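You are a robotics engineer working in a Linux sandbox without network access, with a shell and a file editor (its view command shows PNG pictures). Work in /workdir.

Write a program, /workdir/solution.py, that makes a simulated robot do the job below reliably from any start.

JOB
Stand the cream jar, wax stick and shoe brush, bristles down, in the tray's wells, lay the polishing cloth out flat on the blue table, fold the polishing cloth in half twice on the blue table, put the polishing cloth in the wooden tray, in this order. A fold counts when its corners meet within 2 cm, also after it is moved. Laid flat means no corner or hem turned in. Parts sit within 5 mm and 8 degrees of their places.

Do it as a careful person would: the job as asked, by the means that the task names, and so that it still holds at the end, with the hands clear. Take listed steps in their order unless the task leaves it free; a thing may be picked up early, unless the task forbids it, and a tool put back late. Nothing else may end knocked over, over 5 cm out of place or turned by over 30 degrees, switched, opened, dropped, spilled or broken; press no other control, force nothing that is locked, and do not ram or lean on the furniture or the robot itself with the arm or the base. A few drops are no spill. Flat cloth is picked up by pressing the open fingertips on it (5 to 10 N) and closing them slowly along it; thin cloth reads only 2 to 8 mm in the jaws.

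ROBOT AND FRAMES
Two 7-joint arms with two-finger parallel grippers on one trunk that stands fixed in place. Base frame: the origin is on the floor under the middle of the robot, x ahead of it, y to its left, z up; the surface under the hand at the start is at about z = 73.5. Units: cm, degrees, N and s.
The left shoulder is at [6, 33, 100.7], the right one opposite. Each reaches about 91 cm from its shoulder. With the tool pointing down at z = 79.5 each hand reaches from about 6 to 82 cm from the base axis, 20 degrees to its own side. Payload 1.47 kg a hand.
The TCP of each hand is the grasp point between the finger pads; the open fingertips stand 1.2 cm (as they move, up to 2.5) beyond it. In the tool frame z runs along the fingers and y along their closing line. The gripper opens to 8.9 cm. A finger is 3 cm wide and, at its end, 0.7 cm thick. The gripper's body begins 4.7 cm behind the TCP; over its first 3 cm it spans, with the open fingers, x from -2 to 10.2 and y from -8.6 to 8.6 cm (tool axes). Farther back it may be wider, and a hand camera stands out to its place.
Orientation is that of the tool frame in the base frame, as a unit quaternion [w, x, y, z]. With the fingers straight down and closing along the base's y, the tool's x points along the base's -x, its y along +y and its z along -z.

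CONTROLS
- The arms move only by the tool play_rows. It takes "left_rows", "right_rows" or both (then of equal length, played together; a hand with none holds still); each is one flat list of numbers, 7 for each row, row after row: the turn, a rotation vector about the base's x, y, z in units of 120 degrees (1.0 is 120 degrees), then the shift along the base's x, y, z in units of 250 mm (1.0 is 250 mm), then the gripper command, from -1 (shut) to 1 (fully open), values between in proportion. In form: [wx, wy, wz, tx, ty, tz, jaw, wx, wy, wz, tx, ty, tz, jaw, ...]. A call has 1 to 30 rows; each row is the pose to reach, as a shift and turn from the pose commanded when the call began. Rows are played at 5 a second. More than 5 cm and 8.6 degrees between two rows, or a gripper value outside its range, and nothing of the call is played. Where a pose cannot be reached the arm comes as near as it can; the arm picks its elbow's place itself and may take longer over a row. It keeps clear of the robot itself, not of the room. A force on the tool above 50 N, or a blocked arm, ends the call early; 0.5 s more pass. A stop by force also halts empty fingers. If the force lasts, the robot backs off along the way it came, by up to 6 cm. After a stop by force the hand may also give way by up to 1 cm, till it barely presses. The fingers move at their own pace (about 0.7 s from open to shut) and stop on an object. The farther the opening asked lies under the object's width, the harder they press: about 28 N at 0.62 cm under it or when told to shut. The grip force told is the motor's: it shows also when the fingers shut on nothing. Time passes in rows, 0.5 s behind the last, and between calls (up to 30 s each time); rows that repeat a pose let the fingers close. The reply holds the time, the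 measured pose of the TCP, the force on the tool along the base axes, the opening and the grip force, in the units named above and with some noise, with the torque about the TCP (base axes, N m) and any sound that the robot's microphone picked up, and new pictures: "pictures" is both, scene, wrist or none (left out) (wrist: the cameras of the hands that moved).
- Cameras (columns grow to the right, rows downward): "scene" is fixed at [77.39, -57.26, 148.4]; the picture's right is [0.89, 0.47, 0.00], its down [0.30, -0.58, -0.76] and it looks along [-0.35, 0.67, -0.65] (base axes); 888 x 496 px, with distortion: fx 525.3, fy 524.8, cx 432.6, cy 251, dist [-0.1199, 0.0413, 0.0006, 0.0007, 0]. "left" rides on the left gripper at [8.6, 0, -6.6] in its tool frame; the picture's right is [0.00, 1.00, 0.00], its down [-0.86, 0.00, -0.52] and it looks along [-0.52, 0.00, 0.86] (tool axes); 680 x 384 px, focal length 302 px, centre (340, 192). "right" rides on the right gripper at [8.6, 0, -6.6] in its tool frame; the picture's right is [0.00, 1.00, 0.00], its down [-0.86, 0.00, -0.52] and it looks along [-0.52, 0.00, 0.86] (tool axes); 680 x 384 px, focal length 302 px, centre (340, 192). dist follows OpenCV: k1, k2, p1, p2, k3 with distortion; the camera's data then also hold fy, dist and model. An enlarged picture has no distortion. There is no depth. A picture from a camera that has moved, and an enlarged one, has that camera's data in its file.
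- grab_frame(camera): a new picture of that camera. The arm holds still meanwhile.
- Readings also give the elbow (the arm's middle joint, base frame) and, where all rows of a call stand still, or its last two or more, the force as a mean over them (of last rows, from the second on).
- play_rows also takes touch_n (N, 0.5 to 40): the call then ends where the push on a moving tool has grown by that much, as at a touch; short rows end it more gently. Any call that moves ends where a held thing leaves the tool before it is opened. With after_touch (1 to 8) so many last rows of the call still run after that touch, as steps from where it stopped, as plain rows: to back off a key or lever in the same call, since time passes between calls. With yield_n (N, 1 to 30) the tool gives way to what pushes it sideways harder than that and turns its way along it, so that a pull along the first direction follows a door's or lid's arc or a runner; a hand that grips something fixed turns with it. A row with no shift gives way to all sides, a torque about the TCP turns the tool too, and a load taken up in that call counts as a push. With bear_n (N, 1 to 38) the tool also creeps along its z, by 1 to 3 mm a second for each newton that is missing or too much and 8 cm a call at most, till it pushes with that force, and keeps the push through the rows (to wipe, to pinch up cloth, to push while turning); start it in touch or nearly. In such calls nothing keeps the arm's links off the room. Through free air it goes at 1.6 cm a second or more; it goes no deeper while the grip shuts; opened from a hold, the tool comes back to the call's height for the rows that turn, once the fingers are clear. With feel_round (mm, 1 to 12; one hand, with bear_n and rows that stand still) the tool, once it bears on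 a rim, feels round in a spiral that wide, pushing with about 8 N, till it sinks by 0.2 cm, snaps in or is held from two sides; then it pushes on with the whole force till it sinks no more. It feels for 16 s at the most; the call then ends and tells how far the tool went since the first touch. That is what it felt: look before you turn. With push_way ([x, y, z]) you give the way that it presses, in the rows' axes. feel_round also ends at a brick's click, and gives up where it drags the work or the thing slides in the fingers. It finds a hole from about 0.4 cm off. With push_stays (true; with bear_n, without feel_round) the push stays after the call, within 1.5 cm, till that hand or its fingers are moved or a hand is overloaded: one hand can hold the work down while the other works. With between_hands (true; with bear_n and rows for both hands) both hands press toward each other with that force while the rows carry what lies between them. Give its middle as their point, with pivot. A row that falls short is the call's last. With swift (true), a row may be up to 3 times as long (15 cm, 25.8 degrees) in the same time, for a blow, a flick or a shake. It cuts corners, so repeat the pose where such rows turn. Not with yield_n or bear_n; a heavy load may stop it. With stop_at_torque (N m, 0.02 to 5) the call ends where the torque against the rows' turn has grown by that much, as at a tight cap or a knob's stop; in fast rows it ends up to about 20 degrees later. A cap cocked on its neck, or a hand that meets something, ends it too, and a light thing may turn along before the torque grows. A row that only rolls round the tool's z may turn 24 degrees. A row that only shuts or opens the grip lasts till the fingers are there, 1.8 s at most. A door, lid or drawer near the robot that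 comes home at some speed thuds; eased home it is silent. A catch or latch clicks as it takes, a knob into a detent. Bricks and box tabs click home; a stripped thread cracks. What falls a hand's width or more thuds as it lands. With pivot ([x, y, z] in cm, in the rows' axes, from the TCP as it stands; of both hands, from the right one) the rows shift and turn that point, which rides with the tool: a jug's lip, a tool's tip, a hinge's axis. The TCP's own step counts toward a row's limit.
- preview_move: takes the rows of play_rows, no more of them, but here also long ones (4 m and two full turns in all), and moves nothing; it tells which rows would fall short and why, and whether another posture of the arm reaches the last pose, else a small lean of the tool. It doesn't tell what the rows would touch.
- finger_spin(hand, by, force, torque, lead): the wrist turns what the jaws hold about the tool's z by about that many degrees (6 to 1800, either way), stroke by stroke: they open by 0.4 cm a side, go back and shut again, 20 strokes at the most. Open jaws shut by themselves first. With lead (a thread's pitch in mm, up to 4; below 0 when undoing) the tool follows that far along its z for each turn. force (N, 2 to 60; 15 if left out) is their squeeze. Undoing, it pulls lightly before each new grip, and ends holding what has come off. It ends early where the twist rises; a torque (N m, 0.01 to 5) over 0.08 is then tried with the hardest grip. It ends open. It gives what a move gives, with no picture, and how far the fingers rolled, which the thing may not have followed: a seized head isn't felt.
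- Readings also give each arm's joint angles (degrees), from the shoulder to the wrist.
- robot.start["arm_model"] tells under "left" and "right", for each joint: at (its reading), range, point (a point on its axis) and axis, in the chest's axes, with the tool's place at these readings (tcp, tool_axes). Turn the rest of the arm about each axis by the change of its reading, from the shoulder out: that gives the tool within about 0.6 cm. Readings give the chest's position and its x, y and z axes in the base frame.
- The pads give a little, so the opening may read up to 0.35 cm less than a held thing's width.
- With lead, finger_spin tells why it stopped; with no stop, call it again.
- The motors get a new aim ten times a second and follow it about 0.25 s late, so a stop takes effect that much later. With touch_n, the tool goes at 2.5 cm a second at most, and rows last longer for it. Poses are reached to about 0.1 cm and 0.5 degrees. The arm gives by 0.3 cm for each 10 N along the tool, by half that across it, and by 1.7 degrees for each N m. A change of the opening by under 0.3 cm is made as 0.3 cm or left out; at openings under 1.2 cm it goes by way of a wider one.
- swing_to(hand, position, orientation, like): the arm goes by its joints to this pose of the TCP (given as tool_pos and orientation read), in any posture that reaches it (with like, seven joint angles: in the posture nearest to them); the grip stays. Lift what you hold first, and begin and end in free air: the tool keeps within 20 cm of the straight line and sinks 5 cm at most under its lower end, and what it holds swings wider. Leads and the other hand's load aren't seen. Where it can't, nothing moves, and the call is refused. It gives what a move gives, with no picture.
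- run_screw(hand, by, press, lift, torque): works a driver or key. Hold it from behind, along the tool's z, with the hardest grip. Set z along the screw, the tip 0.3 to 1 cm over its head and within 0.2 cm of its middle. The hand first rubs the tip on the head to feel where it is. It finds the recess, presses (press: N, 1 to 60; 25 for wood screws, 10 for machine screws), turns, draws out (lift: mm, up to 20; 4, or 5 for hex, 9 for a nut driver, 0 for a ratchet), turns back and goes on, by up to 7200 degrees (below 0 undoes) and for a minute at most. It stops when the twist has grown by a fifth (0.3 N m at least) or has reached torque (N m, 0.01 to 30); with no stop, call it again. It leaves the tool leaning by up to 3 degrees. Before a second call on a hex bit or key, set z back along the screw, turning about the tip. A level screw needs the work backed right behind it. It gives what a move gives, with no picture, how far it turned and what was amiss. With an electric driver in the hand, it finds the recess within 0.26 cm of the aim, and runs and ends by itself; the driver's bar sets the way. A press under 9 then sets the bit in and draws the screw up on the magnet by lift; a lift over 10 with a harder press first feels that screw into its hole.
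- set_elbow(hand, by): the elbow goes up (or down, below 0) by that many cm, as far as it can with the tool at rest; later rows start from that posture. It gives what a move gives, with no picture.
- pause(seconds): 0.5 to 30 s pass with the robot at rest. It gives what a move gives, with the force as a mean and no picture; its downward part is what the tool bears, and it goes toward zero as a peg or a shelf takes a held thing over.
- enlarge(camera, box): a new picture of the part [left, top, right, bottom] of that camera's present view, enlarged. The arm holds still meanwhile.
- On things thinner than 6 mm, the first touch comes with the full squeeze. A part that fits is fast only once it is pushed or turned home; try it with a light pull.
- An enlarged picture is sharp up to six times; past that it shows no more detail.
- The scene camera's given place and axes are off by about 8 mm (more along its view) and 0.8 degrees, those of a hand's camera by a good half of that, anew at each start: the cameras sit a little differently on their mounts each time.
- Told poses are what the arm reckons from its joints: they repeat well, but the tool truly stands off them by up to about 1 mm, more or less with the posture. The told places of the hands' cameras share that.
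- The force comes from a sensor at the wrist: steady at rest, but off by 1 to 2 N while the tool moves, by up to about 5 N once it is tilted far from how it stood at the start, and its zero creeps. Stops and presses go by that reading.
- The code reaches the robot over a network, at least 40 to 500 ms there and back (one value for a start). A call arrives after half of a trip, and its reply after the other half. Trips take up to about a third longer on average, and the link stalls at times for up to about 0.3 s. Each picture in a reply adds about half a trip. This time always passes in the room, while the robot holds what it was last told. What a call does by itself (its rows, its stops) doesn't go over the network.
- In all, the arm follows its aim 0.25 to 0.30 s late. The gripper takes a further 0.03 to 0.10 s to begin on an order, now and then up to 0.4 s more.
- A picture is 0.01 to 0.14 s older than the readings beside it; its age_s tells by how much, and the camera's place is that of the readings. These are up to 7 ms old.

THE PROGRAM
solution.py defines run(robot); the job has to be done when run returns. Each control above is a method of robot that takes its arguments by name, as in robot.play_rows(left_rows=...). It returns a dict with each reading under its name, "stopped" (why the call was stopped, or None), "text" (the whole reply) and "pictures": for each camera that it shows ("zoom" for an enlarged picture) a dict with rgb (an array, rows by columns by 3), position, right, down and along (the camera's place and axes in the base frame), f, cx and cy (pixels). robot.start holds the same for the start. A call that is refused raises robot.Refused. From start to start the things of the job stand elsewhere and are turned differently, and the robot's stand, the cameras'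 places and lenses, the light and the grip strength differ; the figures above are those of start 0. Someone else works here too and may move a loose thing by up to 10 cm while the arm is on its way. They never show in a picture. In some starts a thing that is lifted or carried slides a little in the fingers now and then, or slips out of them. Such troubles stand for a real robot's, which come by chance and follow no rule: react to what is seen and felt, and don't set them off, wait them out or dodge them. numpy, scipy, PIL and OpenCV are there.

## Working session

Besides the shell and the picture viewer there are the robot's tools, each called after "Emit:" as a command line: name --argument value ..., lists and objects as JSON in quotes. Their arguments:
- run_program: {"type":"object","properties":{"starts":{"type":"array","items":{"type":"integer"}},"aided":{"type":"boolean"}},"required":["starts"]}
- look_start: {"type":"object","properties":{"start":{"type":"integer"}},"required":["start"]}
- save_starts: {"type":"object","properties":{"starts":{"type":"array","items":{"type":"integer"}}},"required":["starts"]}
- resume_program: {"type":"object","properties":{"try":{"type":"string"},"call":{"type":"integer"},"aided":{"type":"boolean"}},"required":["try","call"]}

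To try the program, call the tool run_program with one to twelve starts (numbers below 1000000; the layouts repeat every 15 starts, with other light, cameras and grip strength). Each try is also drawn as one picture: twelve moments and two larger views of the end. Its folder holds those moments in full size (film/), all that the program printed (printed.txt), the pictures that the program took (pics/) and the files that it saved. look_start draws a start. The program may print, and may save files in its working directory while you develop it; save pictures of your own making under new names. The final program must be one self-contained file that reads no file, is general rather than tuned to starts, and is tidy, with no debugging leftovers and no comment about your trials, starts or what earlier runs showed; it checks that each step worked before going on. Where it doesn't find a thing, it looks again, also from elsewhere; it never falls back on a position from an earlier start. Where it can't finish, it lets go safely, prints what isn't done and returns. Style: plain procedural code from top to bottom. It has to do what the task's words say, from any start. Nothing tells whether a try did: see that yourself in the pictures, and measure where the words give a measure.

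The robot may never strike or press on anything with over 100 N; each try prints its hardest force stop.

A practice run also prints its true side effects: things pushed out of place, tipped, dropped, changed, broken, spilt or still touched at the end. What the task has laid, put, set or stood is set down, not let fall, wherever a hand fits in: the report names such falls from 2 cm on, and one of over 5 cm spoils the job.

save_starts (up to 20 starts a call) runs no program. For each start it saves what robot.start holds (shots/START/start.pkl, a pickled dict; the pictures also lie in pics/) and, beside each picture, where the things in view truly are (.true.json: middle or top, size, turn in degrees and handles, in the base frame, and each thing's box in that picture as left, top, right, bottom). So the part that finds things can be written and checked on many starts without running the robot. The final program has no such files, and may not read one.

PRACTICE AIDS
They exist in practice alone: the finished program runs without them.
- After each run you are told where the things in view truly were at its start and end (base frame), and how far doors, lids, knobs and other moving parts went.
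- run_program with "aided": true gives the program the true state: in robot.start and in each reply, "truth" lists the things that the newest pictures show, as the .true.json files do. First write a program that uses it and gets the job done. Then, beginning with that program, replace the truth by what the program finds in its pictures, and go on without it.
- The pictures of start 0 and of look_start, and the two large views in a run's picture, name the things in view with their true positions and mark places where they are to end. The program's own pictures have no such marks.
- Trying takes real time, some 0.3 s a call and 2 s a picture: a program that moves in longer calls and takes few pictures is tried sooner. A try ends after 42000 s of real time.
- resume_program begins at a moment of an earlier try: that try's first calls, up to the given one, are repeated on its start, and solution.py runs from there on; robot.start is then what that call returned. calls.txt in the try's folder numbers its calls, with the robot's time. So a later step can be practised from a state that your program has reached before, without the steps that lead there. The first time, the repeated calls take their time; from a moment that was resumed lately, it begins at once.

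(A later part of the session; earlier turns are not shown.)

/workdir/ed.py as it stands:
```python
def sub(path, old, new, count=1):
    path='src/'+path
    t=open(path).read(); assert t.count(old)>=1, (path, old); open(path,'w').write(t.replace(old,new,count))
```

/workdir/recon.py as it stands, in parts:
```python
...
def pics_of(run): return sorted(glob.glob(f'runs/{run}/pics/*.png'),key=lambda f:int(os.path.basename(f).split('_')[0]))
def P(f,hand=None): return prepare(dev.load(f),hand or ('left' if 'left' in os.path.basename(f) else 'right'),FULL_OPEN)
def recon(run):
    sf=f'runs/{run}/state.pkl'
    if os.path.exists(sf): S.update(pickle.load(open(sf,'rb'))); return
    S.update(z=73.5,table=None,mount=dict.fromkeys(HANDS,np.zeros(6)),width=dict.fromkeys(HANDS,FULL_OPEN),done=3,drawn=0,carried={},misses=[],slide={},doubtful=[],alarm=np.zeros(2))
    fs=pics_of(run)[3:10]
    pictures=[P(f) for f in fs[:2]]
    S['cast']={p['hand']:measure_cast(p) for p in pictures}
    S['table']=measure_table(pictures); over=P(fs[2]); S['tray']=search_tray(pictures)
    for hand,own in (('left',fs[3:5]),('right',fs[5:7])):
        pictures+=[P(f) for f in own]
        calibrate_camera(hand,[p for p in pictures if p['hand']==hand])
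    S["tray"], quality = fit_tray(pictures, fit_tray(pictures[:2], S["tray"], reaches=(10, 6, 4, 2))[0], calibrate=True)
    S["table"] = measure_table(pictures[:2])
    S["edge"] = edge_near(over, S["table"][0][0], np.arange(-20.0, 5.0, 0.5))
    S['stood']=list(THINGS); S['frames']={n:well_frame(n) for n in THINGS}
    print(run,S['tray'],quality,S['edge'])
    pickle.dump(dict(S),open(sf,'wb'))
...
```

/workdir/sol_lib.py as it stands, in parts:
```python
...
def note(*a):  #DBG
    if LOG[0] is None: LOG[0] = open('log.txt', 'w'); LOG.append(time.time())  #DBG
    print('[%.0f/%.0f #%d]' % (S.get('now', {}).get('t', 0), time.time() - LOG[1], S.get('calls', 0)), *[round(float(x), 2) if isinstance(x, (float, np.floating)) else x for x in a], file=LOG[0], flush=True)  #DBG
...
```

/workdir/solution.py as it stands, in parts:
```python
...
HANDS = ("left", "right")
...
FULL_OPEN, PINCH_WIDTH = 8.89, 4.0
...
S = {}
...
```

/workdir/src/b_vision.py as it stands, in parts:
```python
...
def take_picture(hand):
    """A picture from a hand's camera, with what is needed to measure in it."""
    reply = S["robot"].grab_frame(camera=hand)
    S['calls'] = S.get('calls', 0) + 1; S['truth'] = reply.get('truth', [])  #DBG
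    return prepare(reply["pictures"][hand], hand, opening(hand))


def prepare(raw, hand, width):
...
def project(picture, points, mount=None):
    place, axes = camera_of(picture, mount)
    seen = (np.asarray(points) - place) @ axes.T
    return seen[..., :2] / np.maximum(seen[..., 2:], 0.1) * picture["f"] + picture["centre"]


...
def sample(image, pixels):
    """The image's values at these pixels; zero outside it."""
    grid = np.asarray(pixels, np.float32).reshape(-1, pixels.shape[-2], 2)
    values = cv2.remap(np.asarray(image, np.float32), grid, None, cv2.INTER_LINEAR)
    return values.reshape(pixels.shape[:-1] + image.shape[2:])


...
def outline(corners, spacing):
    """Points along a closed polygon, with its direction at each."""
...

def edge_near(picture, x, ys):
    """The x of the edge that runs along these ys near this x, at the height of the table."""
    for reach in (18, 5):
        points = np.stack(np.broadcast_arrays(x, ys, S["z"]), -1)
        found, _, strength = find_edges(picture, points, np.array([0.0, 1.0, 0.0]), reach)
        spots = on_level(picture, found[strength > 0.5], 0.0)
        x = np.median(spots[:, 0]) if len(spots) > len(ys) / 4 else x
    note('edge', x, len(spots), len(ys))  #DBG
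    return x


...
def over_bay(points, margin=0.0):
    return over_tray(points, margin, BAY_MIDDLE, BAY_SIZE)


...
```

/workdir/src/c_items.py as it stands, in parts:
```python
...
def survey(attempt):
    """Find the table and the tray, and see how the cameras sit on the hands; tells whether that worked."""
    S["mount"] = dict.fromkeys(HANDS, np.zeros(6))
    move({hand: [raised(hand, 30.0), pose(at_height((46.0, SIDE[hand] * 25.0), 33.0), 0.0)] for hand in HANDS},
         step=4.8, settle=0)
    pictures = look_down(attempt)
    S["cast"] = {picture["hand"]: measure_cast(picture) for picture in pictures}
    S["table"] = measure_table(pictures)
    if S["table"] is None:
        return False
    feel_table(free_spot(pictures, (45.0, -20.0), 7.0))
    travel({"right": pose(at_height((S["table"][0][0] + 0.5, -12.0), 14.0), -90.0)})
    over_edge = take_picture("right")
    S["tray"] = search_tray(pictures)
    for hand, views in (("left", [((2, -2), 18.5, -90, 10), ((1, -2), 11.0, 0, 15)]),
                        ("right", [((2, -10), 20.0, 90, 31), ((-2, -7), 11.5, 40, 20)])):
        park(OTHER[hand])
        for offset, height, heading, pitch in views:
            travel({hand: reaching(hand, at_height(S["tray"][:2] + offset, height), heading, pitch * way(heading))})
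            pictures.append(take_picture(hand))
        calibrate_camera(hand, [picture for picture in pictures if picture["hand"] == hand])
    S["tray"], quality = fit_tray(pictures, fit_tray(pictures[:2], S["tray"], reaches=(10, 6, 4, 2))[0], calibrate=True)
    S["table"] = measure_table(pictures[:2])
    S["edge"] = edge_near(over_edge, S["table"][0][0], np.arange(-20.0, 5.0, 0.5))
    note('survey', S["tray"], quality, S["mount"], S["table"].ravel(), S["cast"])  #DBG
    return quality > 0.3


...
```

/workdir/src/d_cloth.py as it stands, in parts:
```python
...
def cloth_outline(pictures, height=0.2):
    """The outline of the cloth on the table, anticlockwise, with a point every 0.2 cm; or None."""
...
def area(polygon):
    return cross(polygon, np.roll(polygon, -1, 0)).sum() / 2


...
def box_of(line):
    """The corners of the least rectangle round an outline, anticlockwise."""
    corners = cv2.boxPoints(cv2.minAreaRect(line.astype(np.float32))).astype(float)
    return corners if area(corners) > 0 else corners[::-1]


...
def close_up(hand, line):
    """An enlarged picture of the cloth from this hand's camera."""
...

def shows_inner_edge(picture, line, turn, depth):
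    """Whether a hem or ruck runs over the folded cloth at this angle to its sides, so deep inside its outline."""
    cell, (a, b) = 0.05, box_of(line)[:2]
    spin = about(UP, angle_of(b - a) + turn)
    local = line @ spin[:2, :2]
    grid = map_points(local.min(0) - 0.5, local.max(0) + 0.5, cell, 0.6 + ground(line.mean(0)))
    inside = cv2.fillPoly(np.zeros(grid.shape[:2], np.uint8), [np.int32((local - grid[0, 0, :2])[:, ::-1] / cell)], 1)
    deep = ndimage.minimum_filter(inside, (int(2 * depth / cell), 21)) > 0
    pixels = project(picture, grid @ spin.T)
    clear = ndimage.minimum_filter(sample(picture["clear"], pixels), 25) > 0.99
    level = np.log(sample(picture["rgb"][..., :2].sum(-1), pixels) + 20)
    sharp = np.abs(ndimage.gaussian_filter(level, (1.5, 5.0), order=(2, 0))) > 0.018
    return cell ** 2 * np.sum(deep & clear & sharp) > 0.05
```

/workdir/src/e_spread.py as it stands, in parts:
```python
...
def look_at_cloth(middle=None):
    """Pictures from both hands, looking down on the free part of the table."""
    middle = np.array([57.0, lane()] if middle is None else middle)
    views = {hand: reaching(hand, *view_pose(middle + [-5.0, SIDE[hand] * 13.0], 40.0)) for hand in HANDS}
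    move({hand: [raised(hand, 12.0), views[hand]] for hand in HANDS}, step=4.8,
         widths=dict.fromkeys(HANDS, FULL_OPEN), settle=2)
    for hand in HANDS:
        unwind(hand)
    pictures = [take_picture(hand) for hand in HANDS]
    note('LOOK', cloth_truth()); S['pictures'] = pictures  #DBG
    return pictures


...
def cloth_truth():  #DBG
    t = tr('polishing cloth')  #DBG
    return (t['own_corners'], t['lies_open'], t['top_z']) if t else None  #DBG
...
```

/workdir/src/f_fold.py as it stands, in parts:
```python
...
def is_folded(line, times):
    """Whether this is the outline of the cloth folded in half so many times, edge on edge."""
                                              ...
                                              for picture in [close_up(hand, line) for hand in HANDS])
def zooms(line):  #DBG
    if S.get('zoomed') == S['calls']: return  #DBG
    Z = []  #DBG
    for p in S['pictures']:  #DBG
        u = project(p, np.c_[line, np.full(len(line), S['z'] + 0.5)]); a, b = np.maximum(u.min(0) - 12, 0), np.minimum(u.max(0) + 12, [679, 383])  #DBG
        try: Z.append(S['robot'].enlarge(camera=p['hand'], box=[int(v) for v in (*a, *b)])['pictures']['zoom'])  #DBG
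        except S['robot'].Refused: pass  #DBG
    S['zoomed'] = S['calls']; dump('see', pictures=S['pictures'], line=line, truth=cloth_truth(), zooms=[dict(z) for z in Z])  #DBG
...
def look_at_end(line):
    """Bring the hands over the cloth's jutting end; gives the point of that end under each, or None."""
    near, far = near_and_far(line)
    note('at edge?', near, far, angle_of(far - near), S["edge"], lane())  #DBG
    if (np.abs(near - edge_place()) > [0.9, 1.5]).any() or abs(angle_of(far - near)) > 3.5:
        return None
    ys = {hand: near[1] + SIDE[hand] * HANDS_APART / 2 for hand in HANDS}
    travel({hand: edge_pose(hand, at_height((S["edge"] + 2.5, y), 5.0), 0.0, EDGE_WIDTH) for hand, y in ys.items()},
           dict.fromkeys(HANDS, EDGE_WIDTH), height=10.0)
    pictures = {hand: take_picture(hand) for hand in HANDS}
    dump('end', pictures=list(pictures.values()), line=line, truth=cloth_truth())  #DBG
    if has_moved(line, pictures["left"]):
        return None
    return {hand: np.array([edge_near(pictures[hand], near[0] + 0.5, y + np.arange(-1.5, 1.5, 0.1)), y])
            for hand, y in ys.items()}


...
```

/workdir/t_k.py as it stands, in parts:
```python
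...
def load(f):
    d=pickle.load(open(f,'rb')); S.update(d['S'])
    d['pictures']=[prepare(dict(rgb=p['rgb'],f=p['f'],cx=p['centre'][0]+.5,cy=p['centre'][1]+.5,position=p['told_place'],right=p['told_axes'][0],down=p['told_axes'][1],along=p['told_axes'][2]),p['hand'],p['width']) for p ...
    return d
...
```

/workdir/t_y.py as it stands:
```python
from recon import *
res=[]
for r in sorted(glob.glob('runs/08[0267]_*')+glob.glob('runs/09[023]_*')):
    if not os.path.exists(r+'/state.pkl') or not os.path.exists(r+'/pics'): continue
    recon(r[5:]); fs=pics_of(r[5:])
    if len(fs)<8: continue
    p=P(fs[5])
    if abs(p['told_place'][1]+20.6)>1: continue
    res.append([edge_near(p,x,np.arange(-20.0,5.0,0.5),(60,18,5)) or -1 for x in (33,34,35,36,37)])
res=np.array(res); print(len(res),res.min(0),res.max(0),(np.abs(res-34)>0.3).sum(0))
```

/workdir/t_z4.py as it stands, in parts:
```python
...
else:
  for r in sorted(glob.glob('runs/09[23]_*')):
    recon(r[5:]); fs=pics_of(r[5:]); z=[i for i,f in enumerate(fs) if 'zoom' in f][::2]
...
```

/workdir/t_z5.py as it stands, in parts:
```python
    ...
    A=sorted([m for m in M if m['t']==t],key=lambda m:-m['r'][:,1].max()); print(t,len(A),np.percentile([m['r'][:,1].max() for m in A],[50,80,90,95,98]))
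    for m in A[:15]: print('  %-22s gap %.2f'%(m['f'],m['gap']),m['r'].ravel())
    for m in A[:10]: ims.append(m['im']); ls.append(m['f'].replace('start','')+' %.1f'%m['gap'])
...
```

```bash
cd /workdir && python3 - <<'E'
from ed import sub
sub('b_vision.py','''def edge_near(picture, x, ys):
    """The x of the edge that runs along these ys near this x, at the height of the table."""
    for reach in (18, 5):
        points = np.stack(np.broadcast_arrays(x, ys, S["z"]), -1)
''','''def edge_near(picture, x, ys, reaches):
    """The x of the edge that runs along these ys near this x, at the height of the table; or None."""
    edge = None
    for reach in reaches:
        points = np.stack(np.broadcast_arrays(edge or x, ys, S["z"]), -1)
''')
sub('b_vision.py','''        x = np.median(spots[:, 0]) if len(spots) > len(ys) / 4 else x
    note('edge', x, len(spots), len(ys))  #DBG
    return x
''','''        edge = np.median(spots[:, 0]) if len(spots) > len(ys) / 4 else edge
    note('edge', edge, len(spots), len(ys))  #DBG
    return edge
''')
sub('c_items.py','''np.arange(-20.0, 5.0, 0.5))''','''np.arange(-20.0, 5.0, 0.5), reaches=(60, 18, 5))''')
sub('c_items.py','''    return quality > 0.3
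''','''    return quality > 0.3 and S["edge"] is not None
''')
sub('f_fold.py','''    return {hand: np.array([edge_near(pictures[hand], near[0] + 0.5, y + np.arange(-1.5, 1.5, 0.1)), y])
''','''    rough, across = near[0] + 0.5, np.arange(-1.5, 1.5, 0.1)
    return {hand: np.array([edge_near(pictures[hand], rough, y + across, reaches=(18, 5)) or rough, y])
''')
sub('d_cloth.py','''def shows_inner_edge(picture, line, turn, depth):
    """Whether a hem or ruck runs over the folded cloth at this angle to its sides, so deep inside its outline."""
    cell, (a, b) = 0.05, box_of(line)[:2]
''','''def top_view(picture, line, turn, cell):
    """Maps of the folded cloth, at this angle to its sides: how bright it is, where it lies and where it is in view."""
    a, b = box_of(line)[:2]
''')
sub('d_cloth.py','''    deep = ndimage.minimum_filter(inside, (int(2 * depth / cell), 21)) > 0
    pixels = project(picture, grid @ spin.T)
    clear = ndimage.minimum_filter(sample(picture["clear"], pixels), 25) > 0.99
    level = np.log(sample(picture["rgb"][..., :2].sum(-1), pixels) + 20)
    sharp = np.abs(ndimage.gaussian_filter(level, (1.5, 5.0), order=(2, 0))) > 0.018
    return cell ** 2 * np.sum(deep & clear & sharp) > 0.05
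''','''    pixels = project(picture, grid @ spin.T)
    level = np.log(sample(picture["rgb"][..., :2].sum(-1), pixels) + 20)
    return level, inside > 0, sample(picture["clear"], pixels) > 0.99


def shows_inner_edge(picture, line, turn, depth):
    """Whether a hem or ruck runs over the folded cloth at this angle to its sides, so deep inside its outline."""
    cell = 0.05
    level, inside, clear = top_view(picture, line, turn, cell)
    deep = ndimage.minimum_filter(inside, (int(2 * depth / cell), 21)) & ndimage.minimum_filter(clear, 25)
    sharp = np.abs(ndimage.gaussian_filter(level, (1.5, 5.0), order=(2, 0))) > 0.018
    return cell ** 2 * np.sum(deep & sharp) > 0.05


def shows_ridge(picture, line, turn, shade):
    """Whether a long band of this much shade runs over the folded cloth, as where a hidden layer is rucked up."""
    level, inside, clear = top_view(picture, line, turn, 0.1)
    level = ndimage.gaussian_filter(level, 2.0)
    darker = np.minimum(np.roll(level, 12, 0), np.roll(level, -12, 0)) - level
    band = (darker > shade) & ndimage.minimum_filter(inside & clear, (33, 9))
    return ndimage.minimum_filter(ndimage.maximum_filter(band, (5, 1)), (1, 80)).any()


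def shows_stray_layer(picture, line, leeway):
    """Whether this picture of the folded cloth shows signs of a layer that is further astray than this."""
    limits = ((0.0, leeway), (90.0, leeway), (45.0, 0.73 * leeway), (135.0, 0.73 * leeway))
    return (any(shows_inner_edge(picture, line, *limit) for limit in limits)
            or any(shows_ridge(picture, line, turn, 0.028 * leeway) for turn in range(0, 180, 15)))
''')
sub('e_spread.py','''    pictures = [take_picture(hand) for hand in HANDS]
    note('LOOK', cloth_truth()); S['pictures'] = pictures  #DBG
    return pictures
''','''    S['pictures'] = [take_picture(hand) for hand in HANDS]; note('LOOK', cloth_truth()); return S['pictures']  #DBG
    return [take_picture(hand) for hand in HANDS]
''')
t=open('src/f_fold.py').read().split('\n')
assert t[44].startswith('    limits') and t[48].startswith('def zooms')
t[44:48]='''    note('neat?', leeway, line is not None and [shows_stray_layer(close_up(hand, line), line, leeway) for hand in HANDS])  #DBG
    return is_folded(line, times) and not all(shows_stray_layer(picture, line, leeway)
                                              for picture in [close_up(hand, line) for hand in HANDS])'''.split('\n')
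open('src/f_fold.py','w').write('\n'.join(t))
E
python3 build.py final; diff old/solution092.py solution.py | wc -l; python3 t_y.py
cat > t_z6.py <<'E'
from recon import *
import sys,time
L.dists=lambda:0
def add(f,line,zs,gap):
    t=1 if is_folded(line,1) else 2 if is_folded(line,2) else 0
    if not t: return
    bay=int(over_bay(line.mean(0))); t0=time.time()
    bad=all(shows_stray_layer(z,line,2.05+0.3*bay) for z in zs)
    print(t+bay,f,'gap %.2f'%gap,'REJECT' if bad else 'ok','%.1fs'%(time.time()-t0))
if sys.argv[1]=='a':
  for f in sorted(glob.glob('runs/08[2-9]*/d*_see.pkl')+glob.glob('runs/09*/d*_see.pkl')):
    d=pickle.load(open(f,'rb')); S.update(d['S']); line=d['line']
    if line is None or d['truth'] is None or len(d.get('zooms',[]))<2: continue
    c=np.array(d['truth'][0]); D=cdist(c,c)+99*np.eye(4)
    add(f[5:-8],line,[prepare(z,h,FULL_OPEN) for z,h in zip(d['zooms'],HANDS)],D.min(1).max() if area(line)>300 else cdist(c,c).max())
else:
  for r in sorted(glob.glob('runs/09[23]_*')):
    recon(r[5:]); fs=pics_of(r[5:]); z=[i for i,f in enumerate(fs) if 'zoom' in f][::2]
    for k in z:
        ps=[P(f) for f in fs[k-3:k-1]]; line=cloth_outline(ps)
        if line is None: continue
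        if over_bay(line.mean(0)): line=cloth_outline(ps,1.0)
        add(fs[k][5:-9].replace('/pics',''),line,[P(fs[k],'left'),P(fs[k+2],'right')],-1)
E
(python3 t_z6.py a > tmp/za.txt & python3 t_z6.py b > tmp/zb.txt; wait); wc -l tmp/z?.txt; grep -h REJECT tmp/z?.txt; awk '$4>1.95 && $5=="ok"' tmp/za.txt; tail -3 tmp/zb.txt
```

```text
79
81 [33.82 33.83 33.83 33.83 33.83] [34.22 34.22 34.22 34.22 34.22] [0 0 0 0 0]
  423 tmp/za.txt
   74 tmp/zb.txt
  497 total
2 082_start48/d254 gap 2.90 REJECT 0.1s
2 082_start48/d265 gap 2.92 REJECT 0.0s
2 082_start48/d278 gap 2.92 REJECT 0.0s
3 082_start48/d305 gap 2.80 REJECT 0.1s
3 082_start51/d967 gap 6.48 REJECT 0.0s
2 082_start66/d279 gap 0.88 REJECT 0.0s
1 086_start65/d183 gap 2.26 REJECT 0.1s
1 086_start65/d193 gap 2.28 REJECT 0.1s
2 086_start68/d297 gap 3.02 REJECT 0.1s
2 086_start68/d299 gap 3.02 REJECT 0.1s
2 086_start68/d618 gap 2.20 REJECT 0.0s
2 086_start68/d620 gap 2.20 REJECT 0.0s
1 086_start72/d1395 gap 1.63 REJECT 0.3s
2 087_start79/d367 gap 1.93 REJECT 0.2s
2 087_start79/d369 gap 1.93 REJECT 0.2s
2 087_start83/d277 gap 1.64 REJECT 0.1s
1 093_start114/212 gap -1.00 REJECT 0.0s
1 093_start3019/234 gap -1.00 REJECT 0.3s
2 093_start3019/277 gap -1.00 REJECT 0.1s
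1 082_start48/d219 gap 2.92 ok 0.2s
1 082_start48/d230 gap 2.92 ok 0.2s
2 082_start49/d377 gap 2.10 ok 0.1s
1 082_start51/d582 gap 6.80 ok 0.2s
1 082_start51/d592 gap 6.46 ok 0.3s
2 082_start51/d616 gap 6.80 ok 0.1s
2 082_start51/d627 gap 6.89 ok 0.1s
2 082_start51/d640 gap 6.89 ok 0.2s
2 082_start51/d656 gap 6.92 ok 0.1s
2 082_start51/d669 gap 6.90 ok 0.1s
2 082_start51/d685 gap 6.97 ok 0.2s
2 082_start51/d698 gap 6.97 ok 0.2s
2 082_start51/d714 gap 7.02 ok 0.1s
2 082_start51/d887 gap 2.54 ok 0.1s
2 082_start51/d898 gap 2.55 ok 0.1s
2 082_start51/d911 gap 2.53 ok 0.1s
2 082_start51/d927 gap 2.26 ok 0.1s
2 082_start51/d940 gap 2.20 ok 0.1s
3 082_start66/d327 gap 3.00 ok 0.1s
1 086_start68/d250 gap 2.44 ok 0.2s
1 086_start68/d260 gap 2.33 ok 0.2s
1 086_start68/d273 gap 2.35 ok 0.2s
1 086_start68/d584 gap 2.09 ok 0.2s
1 086_start68/d594 gap 2.10 ok 0.2s
3 086_start68/d991 gap 2.34 ok 0.2s
3 086_start68/d993 gap 2.34 ok 0.1s
2 086_start72/d1443 gap 2.37 ok 0.1s
2 086_start72/d1456 gap 2.34 ok 0.1s
2 087_start79/d380 gap 2.05 ok 0.2s
3 087_start79/d409 gap 1.99 ok 0.2s
2 087_start84/d330 gap 2.22 ok 0.2s
2 087_start84/d332 gap 2.22 ok 0.2s
2 087_start84/d343 gap 2.32 ok 0.2s
2 090_start97/d228 gap 2.05 ok 0.2s
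1 093_start9025/191 gap -1.00 ok 0.2s
2 093_start9025/235 gap -1.00 ok 0.1s
3 093_start9025/298 gap -1.00 ok 0.1s
```

```bash
cd /workdir && ls && md5sum solution.py && cp solution.py old/solution097.py && cp -r src old/src097 && wc solution.py && python3 -c "import ast;ast.parse(open('solution.py').read());print('ok')" && diff old/solution092.py solution.py
```

```text
bite.py
build.py
chk_lays.py
chk_run.py
chk_seq.py
cu.py
dev.py
ed.py
exp.py
f1.py
f2.py
f3.py
gap.py
ih.sh
jut.py
land.py
lg.sh
mont.py
old
pics
ply.py
ply2.py
pm.py
recon.py
runs
seg.sh
shots
sol_lib.py
solution.py
src
st.py
start0
t_arm.py
t_b8.py
t_br.py
t_cal.py
t_cal2.py
t_cal3.py
t_cal4.py
t_ch.py
t_cl.py
t_col.py
t_d.py
t_dg.py
t_dw.py
t_e.py
t_edge.py
t_f.py
t_fl.py
t_g.py
t_h.py
t_i.py
t_it.py
t_it2.py
t_j.py
t_jar.py
t_k.py
t_l.py
t_lb.py
t_lb2.py
t_lb3.py
t_m.py
t_ov.py
t_p.py
t_pl.py
t_plan.py
t_r.py
t_s.py
t_se.py
t_se2.py
t_se3.py
t_sm.py
t_st.py
t_w.py
t_x.py
t_y.py
t_z.py
t_z2.py
t_z3.py
t_z4.py
t_z5.py
t_z6.py
tmp
v.py
v10.py
v11.py
v12.py
v2.py
v3.py
v4.py
v5.py
v6.py
v7.py
v8.py
v9.py
vf.py
x1.py
x_fold1.py
x_head.py
xl3.py
xl4.py
xl5.py
xl6.py
xl7.py
xlib.py
xlib2.py
ad473a8c8561a26f5bbbbf8e23b3351f  solution.py
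 2038 12466 99873 solution.py
ok
547,550c547,551
< def edge_near(picture, x, ys):
<     """The x of the edge that runs along these ys near this x, at the height of the table."""
<     for reach in (18, 5):
<         points = np.stack(np.broadcast_arrays(x, ys, S["z"]), -1)
---
> def edge_near(picture, x, ys, reaches):
>     """The x of the edge that runs along these ys near this x, at the height of the table; or None."""
>     edge = None
>     for reach in reaches:
>         points = np.stack(np.broadcast_arrays(edge or x, ys, S["z"]), -1)
553,554c554,555
<         x = np.median(spots[:, 0]) if len(spots) > len(ys) / 4 else x
<     return x
---
>         edge = np.median(spots[:, 0]) if len(spots) > len(ys) / 4 else edge
>     return edge
840,841c841,842
<     S["edge"] = edge_near(over_edge, S["table"][0][0], np.arange(-20.0, 5.0, 0.5))
<     return quality > 0.3
---
>     S["edge"] = edge_near(over_edge, S["table"][0][0], np.arange(-20.0, 5.0, 0.5), reaches=(60, 18, 5))
>     return quality > 0.3 and S["edge"] is not None
1278,1280c1279,1281
< def shows_inner_edge(picture, line, turn, depth):
<     """Whether a hem or ruck runs over the folded cloth at this angle to its sides, so deep inside its outline."""
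<     cell, (a, b) = 0.05, box_of(line)[:2]
---
> def top_view(picture, line, turn, cell):
>     """Maps of the folded cloth, at this angle to its sides: how bright it is, where it lies and where it is in view."""
>     a, b = box_of(line)[:2]
1285d1285
<     deep = ndimage.minimum_filter(inside, (int(2 * depth / cell), 21)) > 0
1287d1286
<     clear = ndimage.minimum_filter(sample(picture["clear"], pixels), 25) > 0.99
1288a1288,1295
>     return level, inside > 0, sample(picture["clear"], pixels) > 0.99
> 
> 
> def shows_inner_edge(picture, line, turn, depth):
>     """Whether a hem or ruck runs over the folded cloth at this angle to its sides, so deep inside its outline."""
>     cell = 0.05
>     level, inside, clear = top_view(picture, line, turn, cell)
>     deep = ndimage.minimum_filter(inside, (int(2 * depth / cell), 21)) & ndimage.minimum_filter(clear, 25)
1290c1297,1313
<     return cell ** 2 * np.sum(deep & clear & sharp) > 0.05
---
>     return cell ** 2 * np.sum(deep & sharp) > 0.05
> 
> 
> def shows_ridge(picture, line, turn, shade):
>     """Whether a long band of this much shade runs over the folded cloth, as where a hidden layer is rucked up."""
>     level, inside, clear = top_view(picture, line, turn, 0.1)
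>     level = ndimage.gaussian_filter(level, 2.0)
>     darker = np.minimum(np.roll(level, 12, 0), np.roll(level, -12, 0)) - level
>     band = (darker > shade) & ndimage.minimum_filter(inside & clear, (33, 9))
>     return ndimage.minimum_filter(ndimage.maximum_filter(band, (5, 1)), (1, 80)).any()
> 
> 
> def shows_stray_layer(picture, line, leeway):
>     """Whether this picture of the folded cloth shows signs of a layer that is further astray than this."""
>     limits = ((0.0, leeway), (90.0, leeway), (45.0, 0.73 * leeway), (135.0, 0.73 * leeway))
>     return (any(shows_inner_edge(picture, line, *limit) for limit in limits)
>             or any(shows_ridge(picture, line, turn, 0.028 * leeway) for turn in range(0, 180, 15)))
1306,1307c1329
<     pictures = [take_picture(hand) for hand in HANDS]
<     return pictures
---
>     return [take_picture(hand) for hand in HANDS]
1693,1694c1715
<     limits = ((0.0, leeway), (90.0, leeway), (45.0, 0.73 * leeway), (135.0, 0.73 * leeway))
<     return is_folded(line, times) and not all(any(shows_inner_edge(picture, line, *limit) for limit in limits)
---
>     return is_folded(line, times) and not all(shows_stray_layer(picture, line, leeway)
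1808c1829,1830
<     return {hand: np.array([edge_near(pictures[hand], near[0] + 0.5, y + np.arange(-1.5, 1.5, 0.1)), y])
---
>     rough, across = near[0] + 0.5, np.arange(-1.5, 1.5, 0.1)
>     return {hand: np.array([edge_near(pictures[hand], rough, y + across, reaches=(18, 5)) or rough, y])
```

Emit:
run_program --starts '[117,118,119,120,121,122,123,124,125,126,127,128]' --aided false

```text
start 117: the program ran to its end; ended at 692 s after 342 calls; force stops 0; side effects: none; picture: runs/097_start117/film.png
truly, at the start (base frame, cm): shoe brush middle [76.9, -9.8, 75.2], turned -32.0 degrees; cream jar middle [72.2, 18.8, 75.5], turned -43.0 degrees; wax stick middle [74.6, 28.5, 76.4], turned -138.0 degrees; polishing cloth middle [67.2, -11.2, 75.8], its own corners [[68.8, 0.6, 74.0], [66.4, -11.3, 73.6], [74.5, -16.0, 73.6], [65.5, -5.5, 77.9]], 18% lying open; blue table top [59.0, 0.5, 73.5], turned 0.0 degrees; wooden tray top [48.5, 20.0, 74.1], turned -90.0 degrees; top plate middle [37.2, 59.5, 75.8], turned -90.0 degrees; guide plate middle [29.0, 59.5, 75.3], turned -90.0 degrees; medium punch middle [33.2, 44.0, 76.5], turned -90.0 degrees; medium punch middle [37.6, 44.0, 76.5], turned -90.0 degrees; die base middle [46.5, 59.5, 78.6], turned -90.0 degrees; large punch middle [42.0, 44.0, 76.5], turned -90.0 degrees; eighth strap end middle [58.6, -45.2, 82.3], turned to 125.0 degrees (shut 0.0, open 125.0); small punch middle [35.4, 40.0, 76.5], turned -90.0 degrees; medium punch middle [46.4, 44.0, 76.5], turned -90.0 degrees; small punch middle [39.8, 40.0, 76.5], turned -90.0 degrees
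truly, at the end (base frame, cm): shoe brush middle [61.8, 24.7, 75.8], turned -90.0 degrees; cream jar middle [61.8, 16.9, 76.1], turned -133.0 degrees; wax stick middle [61.8, 12.2, 77.0], turned -137.0 degrees; polishing cloth middle [49.0, 20.2, 74.5], its own corners [[42.5, 27.1, 74.8], [42.1, 27.2, 74.6], [41.9, 27.1, 74.5], [42.0, 27.3, 74.2]], 24% lying open; blue table top [59.0, 0.5, 73.5], turned 0.0 degrees; wooden tray top [48.5, 20.0, 74.1], turned -90.0 degrees; small punch middle [35.4, 40.0, 76.5], turned -90.0 degrees; small punch middle [39.8, 40.0, 76.5], turned -90.0 degrees; medium punch middle [37.6, 44.0, 76.5], turned -90.0 degrees; medium punch middle [33.2, 44.0, 76.5], turned -90.0 degrees; small punch middle [44.2, 40.0, 76.5], turned -90.0 degrees; large punch middle [42.0, 44.0, 76.5], turned -90.0 degrees; medium punch middle [46.4, 44.0, 76.5], turned -90.0 degrees; medium punch middle [48.6, 40.0, 76.5], turned -90.0 degrees; small punch middle [50.8, 44.0, 76.5], turned -90.0 degrees; punch rack middle [42.0, 42.0, 74.6], turned -90.0 degrees
truly, parts that move: eighth strap end turns from 0 (shut) to 125 (open) degrees: 125 at the start, 125 to 125 on the way, 125 at the end; ninth strap end turns from 0 (shut) to 125 (open) degrees: 125 at the start, 125 to 125 on the way, 125 at the end; first strap end turns from 0 (shut) to 125 (open) degrees: 125 at the start, 125 to 125 on the way, 125 at the end; second strap end turns from 0 (shut) to 125 (open) degrees: 125 at the start, 125 to 125 on the way, 125 at the end; third strap end turns from 0 (shut) to 125 (open) degrees: 125 at the start, 125 to 125 on the way, 125 at the end; fourth strap end turns from 0 (shut) to 125 (open) degrees: 125 at the start, 125 to 125 on the way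, 125 at the end; seventh strap end turns from 0 (shut) to 125 (open) degrees: 125 at the start, 125 to 125 on the way, 125 at the end; fifth strap end turns from 0 (shut) to 125 (open) degrees: 125 at the start, 125 to 125 on the way, 125 at the end

start 118: the program ran to its end; ended at 536 s after 284 calls; force stops 0; side effects: none; picture: runs/097_start118/film.png
truly, at the start (base frame, cm): shoe brush middle [72.0, 30.5, 75.2], turned 135.0 degrees; cream jar middle [77.2, 21.7, 75.5], turned 130.0 degrees; wax stick middle [68.0, 3.1, 76.4], turned -13.0 degrees; polishing cloth middle [71.0, -16.1, 75.5], its own corners [[68.2, -5.7, 73.6], [71.0, -16.7, 73.6], [81.0, -24.3, 75.4], [65.9, -11.2, 76.1]], 19% lying open; blue table top [59.0, 0.5, 73.5], turned 0.0 degrees; wooden tray top [48.5, 20.0, 74.1], turned -90.0 degrees; guide plate middle [29.0, 59.5, 75.3], turned -90.0 degrees; top plate middle [37.2, 59.5, 75.8], turned -90.0 degrees; rib rest middle [29.0, 59.5, 74.1], turned -90.0 degrees; medium punch middle [33.2, 44.0, 76.5], turned -90.0 degrees; medium punch middle [37.6, 44.0, 76.5], turned -90.0 degrees; die base middle [46.5, 59.5, 78.6], turned -90.0 degrees; large punch middle [42.0, 44.0, 76.5], turned -90.0 degrees; small punch middle [35.4, 40.0, 76.5], turned -90.0 degrees; medium punch middle [46.4, 44.0, 76.5], turned -90.0 degrees; small punch middle [39.8, 40.0, 76.5], turned -90.0 degrees
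truly, at the end (base frame, cm): shoe brush middle [61.7, 24.6, 75.8], turned 90.0 degrees; cream jar middle [61.7, 16.8, 76.1], turned 114.0 degrees; wax stick middle [61.7, 12.2, 77.0], turned -104.0 degrees; polishing cloth middle [48.9, 20.3, 74.5], its own corners [[41.9, 26.9, 74.8], [41.8, 27.0, 74.6], [41.7, 27.2, 74.4], [42.1, 27.4, 74.2]], 26% lying open; blue table top [59.0, 0.5, 73.5], turned 0.0 degrees; wooden tray top [48.5, 19.9, 74.1], turned -90.0 degrees; small punch middle [35.4, 40.0, 76.5], turned -90.0 degrees; small punch middle [39.8, 40.0, 76.5], turned -90.0 degrees; medium punch middle [37.6, 44.0, 76.5], turned -90.0 degrees; medium punch middle [33.2, 44.0, 76.5], turned -90.0 degrees; small punch middle [44.2, 40.0, 76.5], turned -90.0 degrees; large punch middle [42.0, 44.0, 76.5], turned -90.0 degrees; medium punch middle [46.4, 44.0, 76.5], turned -90.0 degrees; medium punch middle [48.6, 40.0, 76.5], turned -90.0 degrees; small punch middle [50.8, 44.0, 76.5], turned -90.0 degrees; punch rack middle [42.0, 42.0, 74.6], turned -90.0 degrees
truly, parts that move: eighth strap end turns from 0 (shut) to 125 (open) degrees: 125 at the start, 125 to 125 on the way, 125 at the end; fifth strap end turns from 0 (shut) to 125 (open) degrees: 125 at the start, 125 to 125 on the way, 125 at the end; seventh strap end turns from 0 (shut) to 125 (open) degrees: 125 at the start, 125 to 125 on the way, 125 at the end; sixth strap end turns from 0 (shut) to 125 (open) degrees: 125 at the start, 125 to 125 on the way, 125 at the end; ninth strap end turns from 0 (shut) to 125 (open) degrees: 125 at the start, 125 to 125 on the way, 125 at the end; first strap end turns from 0 (shut) to 125 (open) degrees: 125 at the start, 125 to 125 on the way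, 125 at the end; second strap end turns from 0 (shut) to 125 (open) degrees: 125 at the start, 125 to 125 on the way, 125 at the end; third strap end turns from 0 (shut) to 125 (open) degrees: 125 at the start, 125 to 125 on the way, 125 at the end

start 119: the program ran to its end; ended at 603 s after 305 calls; force stops 0; side effects: none; picture: runs/097_start119/film.png
truly, at the start (base frame, cm): shoe brush middle [73.4, 25.8, 75.2], turned -177.0 degrees; cream jar middle [74.3, 32.4, 75.5], turned 174.0 degrees; wax stick middle [66.2, -4.9, 76.4], turned 50.0 degrees; polishing cloth middle [75.0, 0.0, 75.8], its own corners [[72.2, 10.0, 73.6], [72.5, -1.1, 73.6], [84.3, -7.2, 75.3], [70.6, 2.5, 73.7]], 17% lying open; blue table top [59.0, 5.5, 73.5], turned 0.0 degrees; wooden tray top [48.5, 25.0, 74.1], turned -90.0 degrees; ninth strap end middle [58.6, -33.8, 82.3], turned to 125.0 degrees (shut 0.0, open 125.0); guide plate middle [29.0, 64.5, 75.3], turned -90.0 degrees; top plate middle [37.2, 64.5, 75.8], turned -90.0 degrees; medium punch middle [33.2, 49.0, 76.5], turned -90.0 degrees; medium punch middle [37.6, 49.0, 76.5], turned -90.0 degrees; eighth strap end middle [58.6, -40.2, 82.3], turned to 125.0 degrees (shut 0.0, open 125.0); small punch middle [35.4, 45.0, 76.5], turned -90.0 degrees; large punch middle [42.0, 49.0, 76.5], turned -90.0 degrees; small punch middle [39.8, 45.0, 76.5], turned -90.0 degrees; die base middle [46.5, 64.5, 78.6], turned -90.0 degrees
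truly, at the end (base frame, cm): shoe brush middle [61.7, 29.9, 75.8], turned -90.0 degrees; cream jar middle [61.8, 21.9, 76.1], turned 173.0 degrees; wax stick middle [61.8, 17.1, 77.0], turned -40.0 degrees; polishing cloth middle [48.8, 25.2, 74.5], its own corners [[42.0, 32.2, 74.8], [41.6, 32.1, 74.3], [41.5, 32.1, 74.6], [41.8, 32.1, 74.7]], 26% lying open; blue table top [59.0, 5.5, 73.5], turned 0.0 degrees; wooden tray top [48.5, 25.0, 74.1], turned -90.0 degrees; small punch middle [35.4, 45.0, 76.5], turned -90.0 degrees; small punch middle [39.8, 45.0, 76.5], turned -90.0 degrees; medium punch middle [37.6, 49.0, 76.5], turned -90.0 degrees; small punch middle [44.2, 45.0, 76.5], turned -90.0 degrees; medium punch middle [33.2, 49.0, 76.5], turned -90.0 degrees; large punch middle [42.0, 49.0, 76.5], turned -90.0 degrees; medium punch middle [46.4, 49.0, 76.5], turned -90.0 degrees; medium punch middle [48.6, 45.0, 76.5], turned -90.0 degrees; punch rack middle [42.0, 47.0, 74.6], turned -90.0 degrees; small punch middle [50.8, 49.0, 76.5], turned -90.0 degrees
truly, parts that move: ninth strap end turns from 0 (shut) to 125 (open) degrees: 125 at the start, 125 to 125 on the way, 125 at the end; eighth strap end turns from 0 (shut) to 125 (open) degrees: 125 at the start, 125 to 125 on the way, 125 at the end; seventh strap end turns from 0 (shut) to 125 (open) degrees: 125 at the start, 125 to 125 on the way, 125 at the end; sixth strap end turns from 0 (shut) to 125 (open) degrees: 125 at the start, 125 to 125 on the way, 125 at the end; fifth strap end turns from 0 (shut) to 125 (open) degrees: 125 at the start, 125 to 125 on the way, 125 at the end; first strap end turns from 0 (shut) to 125 (open) degrees: 125 at the start, 125 to 125 on the way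, 125 at the end; second strap end turns from 0 (shut) to 125 (open) degrees: 125 at the start, 125 to 125 on the way, 125 at the end; third strap end turns from 0 (shut) to 125 (open) degrees: 125 at the start, 125 to 125 on the way, 125 at the end

start 120: the program ran to its end; ended at 697 s after 318 calls; force stops 0; side effects: none; picture: runs/097_start120/film.png
truly, at the start (base frame, cm): shoe brush middle [71.0, 24.0, 75.2], turned -90.0 degrees; cream jar middle [75.2, 15.1, 75.5], turned -47.0 degrees; wax stick middle [76.1, 22.1, 76.4], turned -179.0 degrees; polishing cloth middle [77.2, -7.7, 75.4], its own corners [[71.5, 2.2, 73.6], [76.1, -6.4, 73.6], [88.1, -13.0, 70.6], [70.2, -8.4, 73.8]], 25% lying open; blue table top [59.0, 0.5, 73.5], turned 0.0 degrees; wooden tray top [48.5, 20.0, 74.1], turned -90.0 degrees; guide plate middle [29.0, 59.5, 75.3], turned -90.0 degrees; top plate middle [37.2, 59.5, 75.8], turned -90.0 degrees; ninth strap end middle [58.6, -38.8, 82.3], turned to 125.0 degrees (shut 0.0, open 125.0); medium punch middle [33.2, 44.0, 76.5], turned -90.0 degrees; first strap end middle [62.2, -38.3, 82.2], turned to 125.0 degrees (shut 0.0, open 125.0); medium punch middle [37.6, 44.0, 76.5], turned -90.0 degrees; die base middle [46.5, 59.5, 78.6], turned -90.0 degrees; large punch middle [42.0, 44.0, 76.5], turned -90.0 degrees; second strap end middle [64.5, -38.3, 82.2], turned to 125.0 degrees (shut 0.0, open 125.0); small punch middle [35.4, 40.0, 76.5], turned -90.0 degrees
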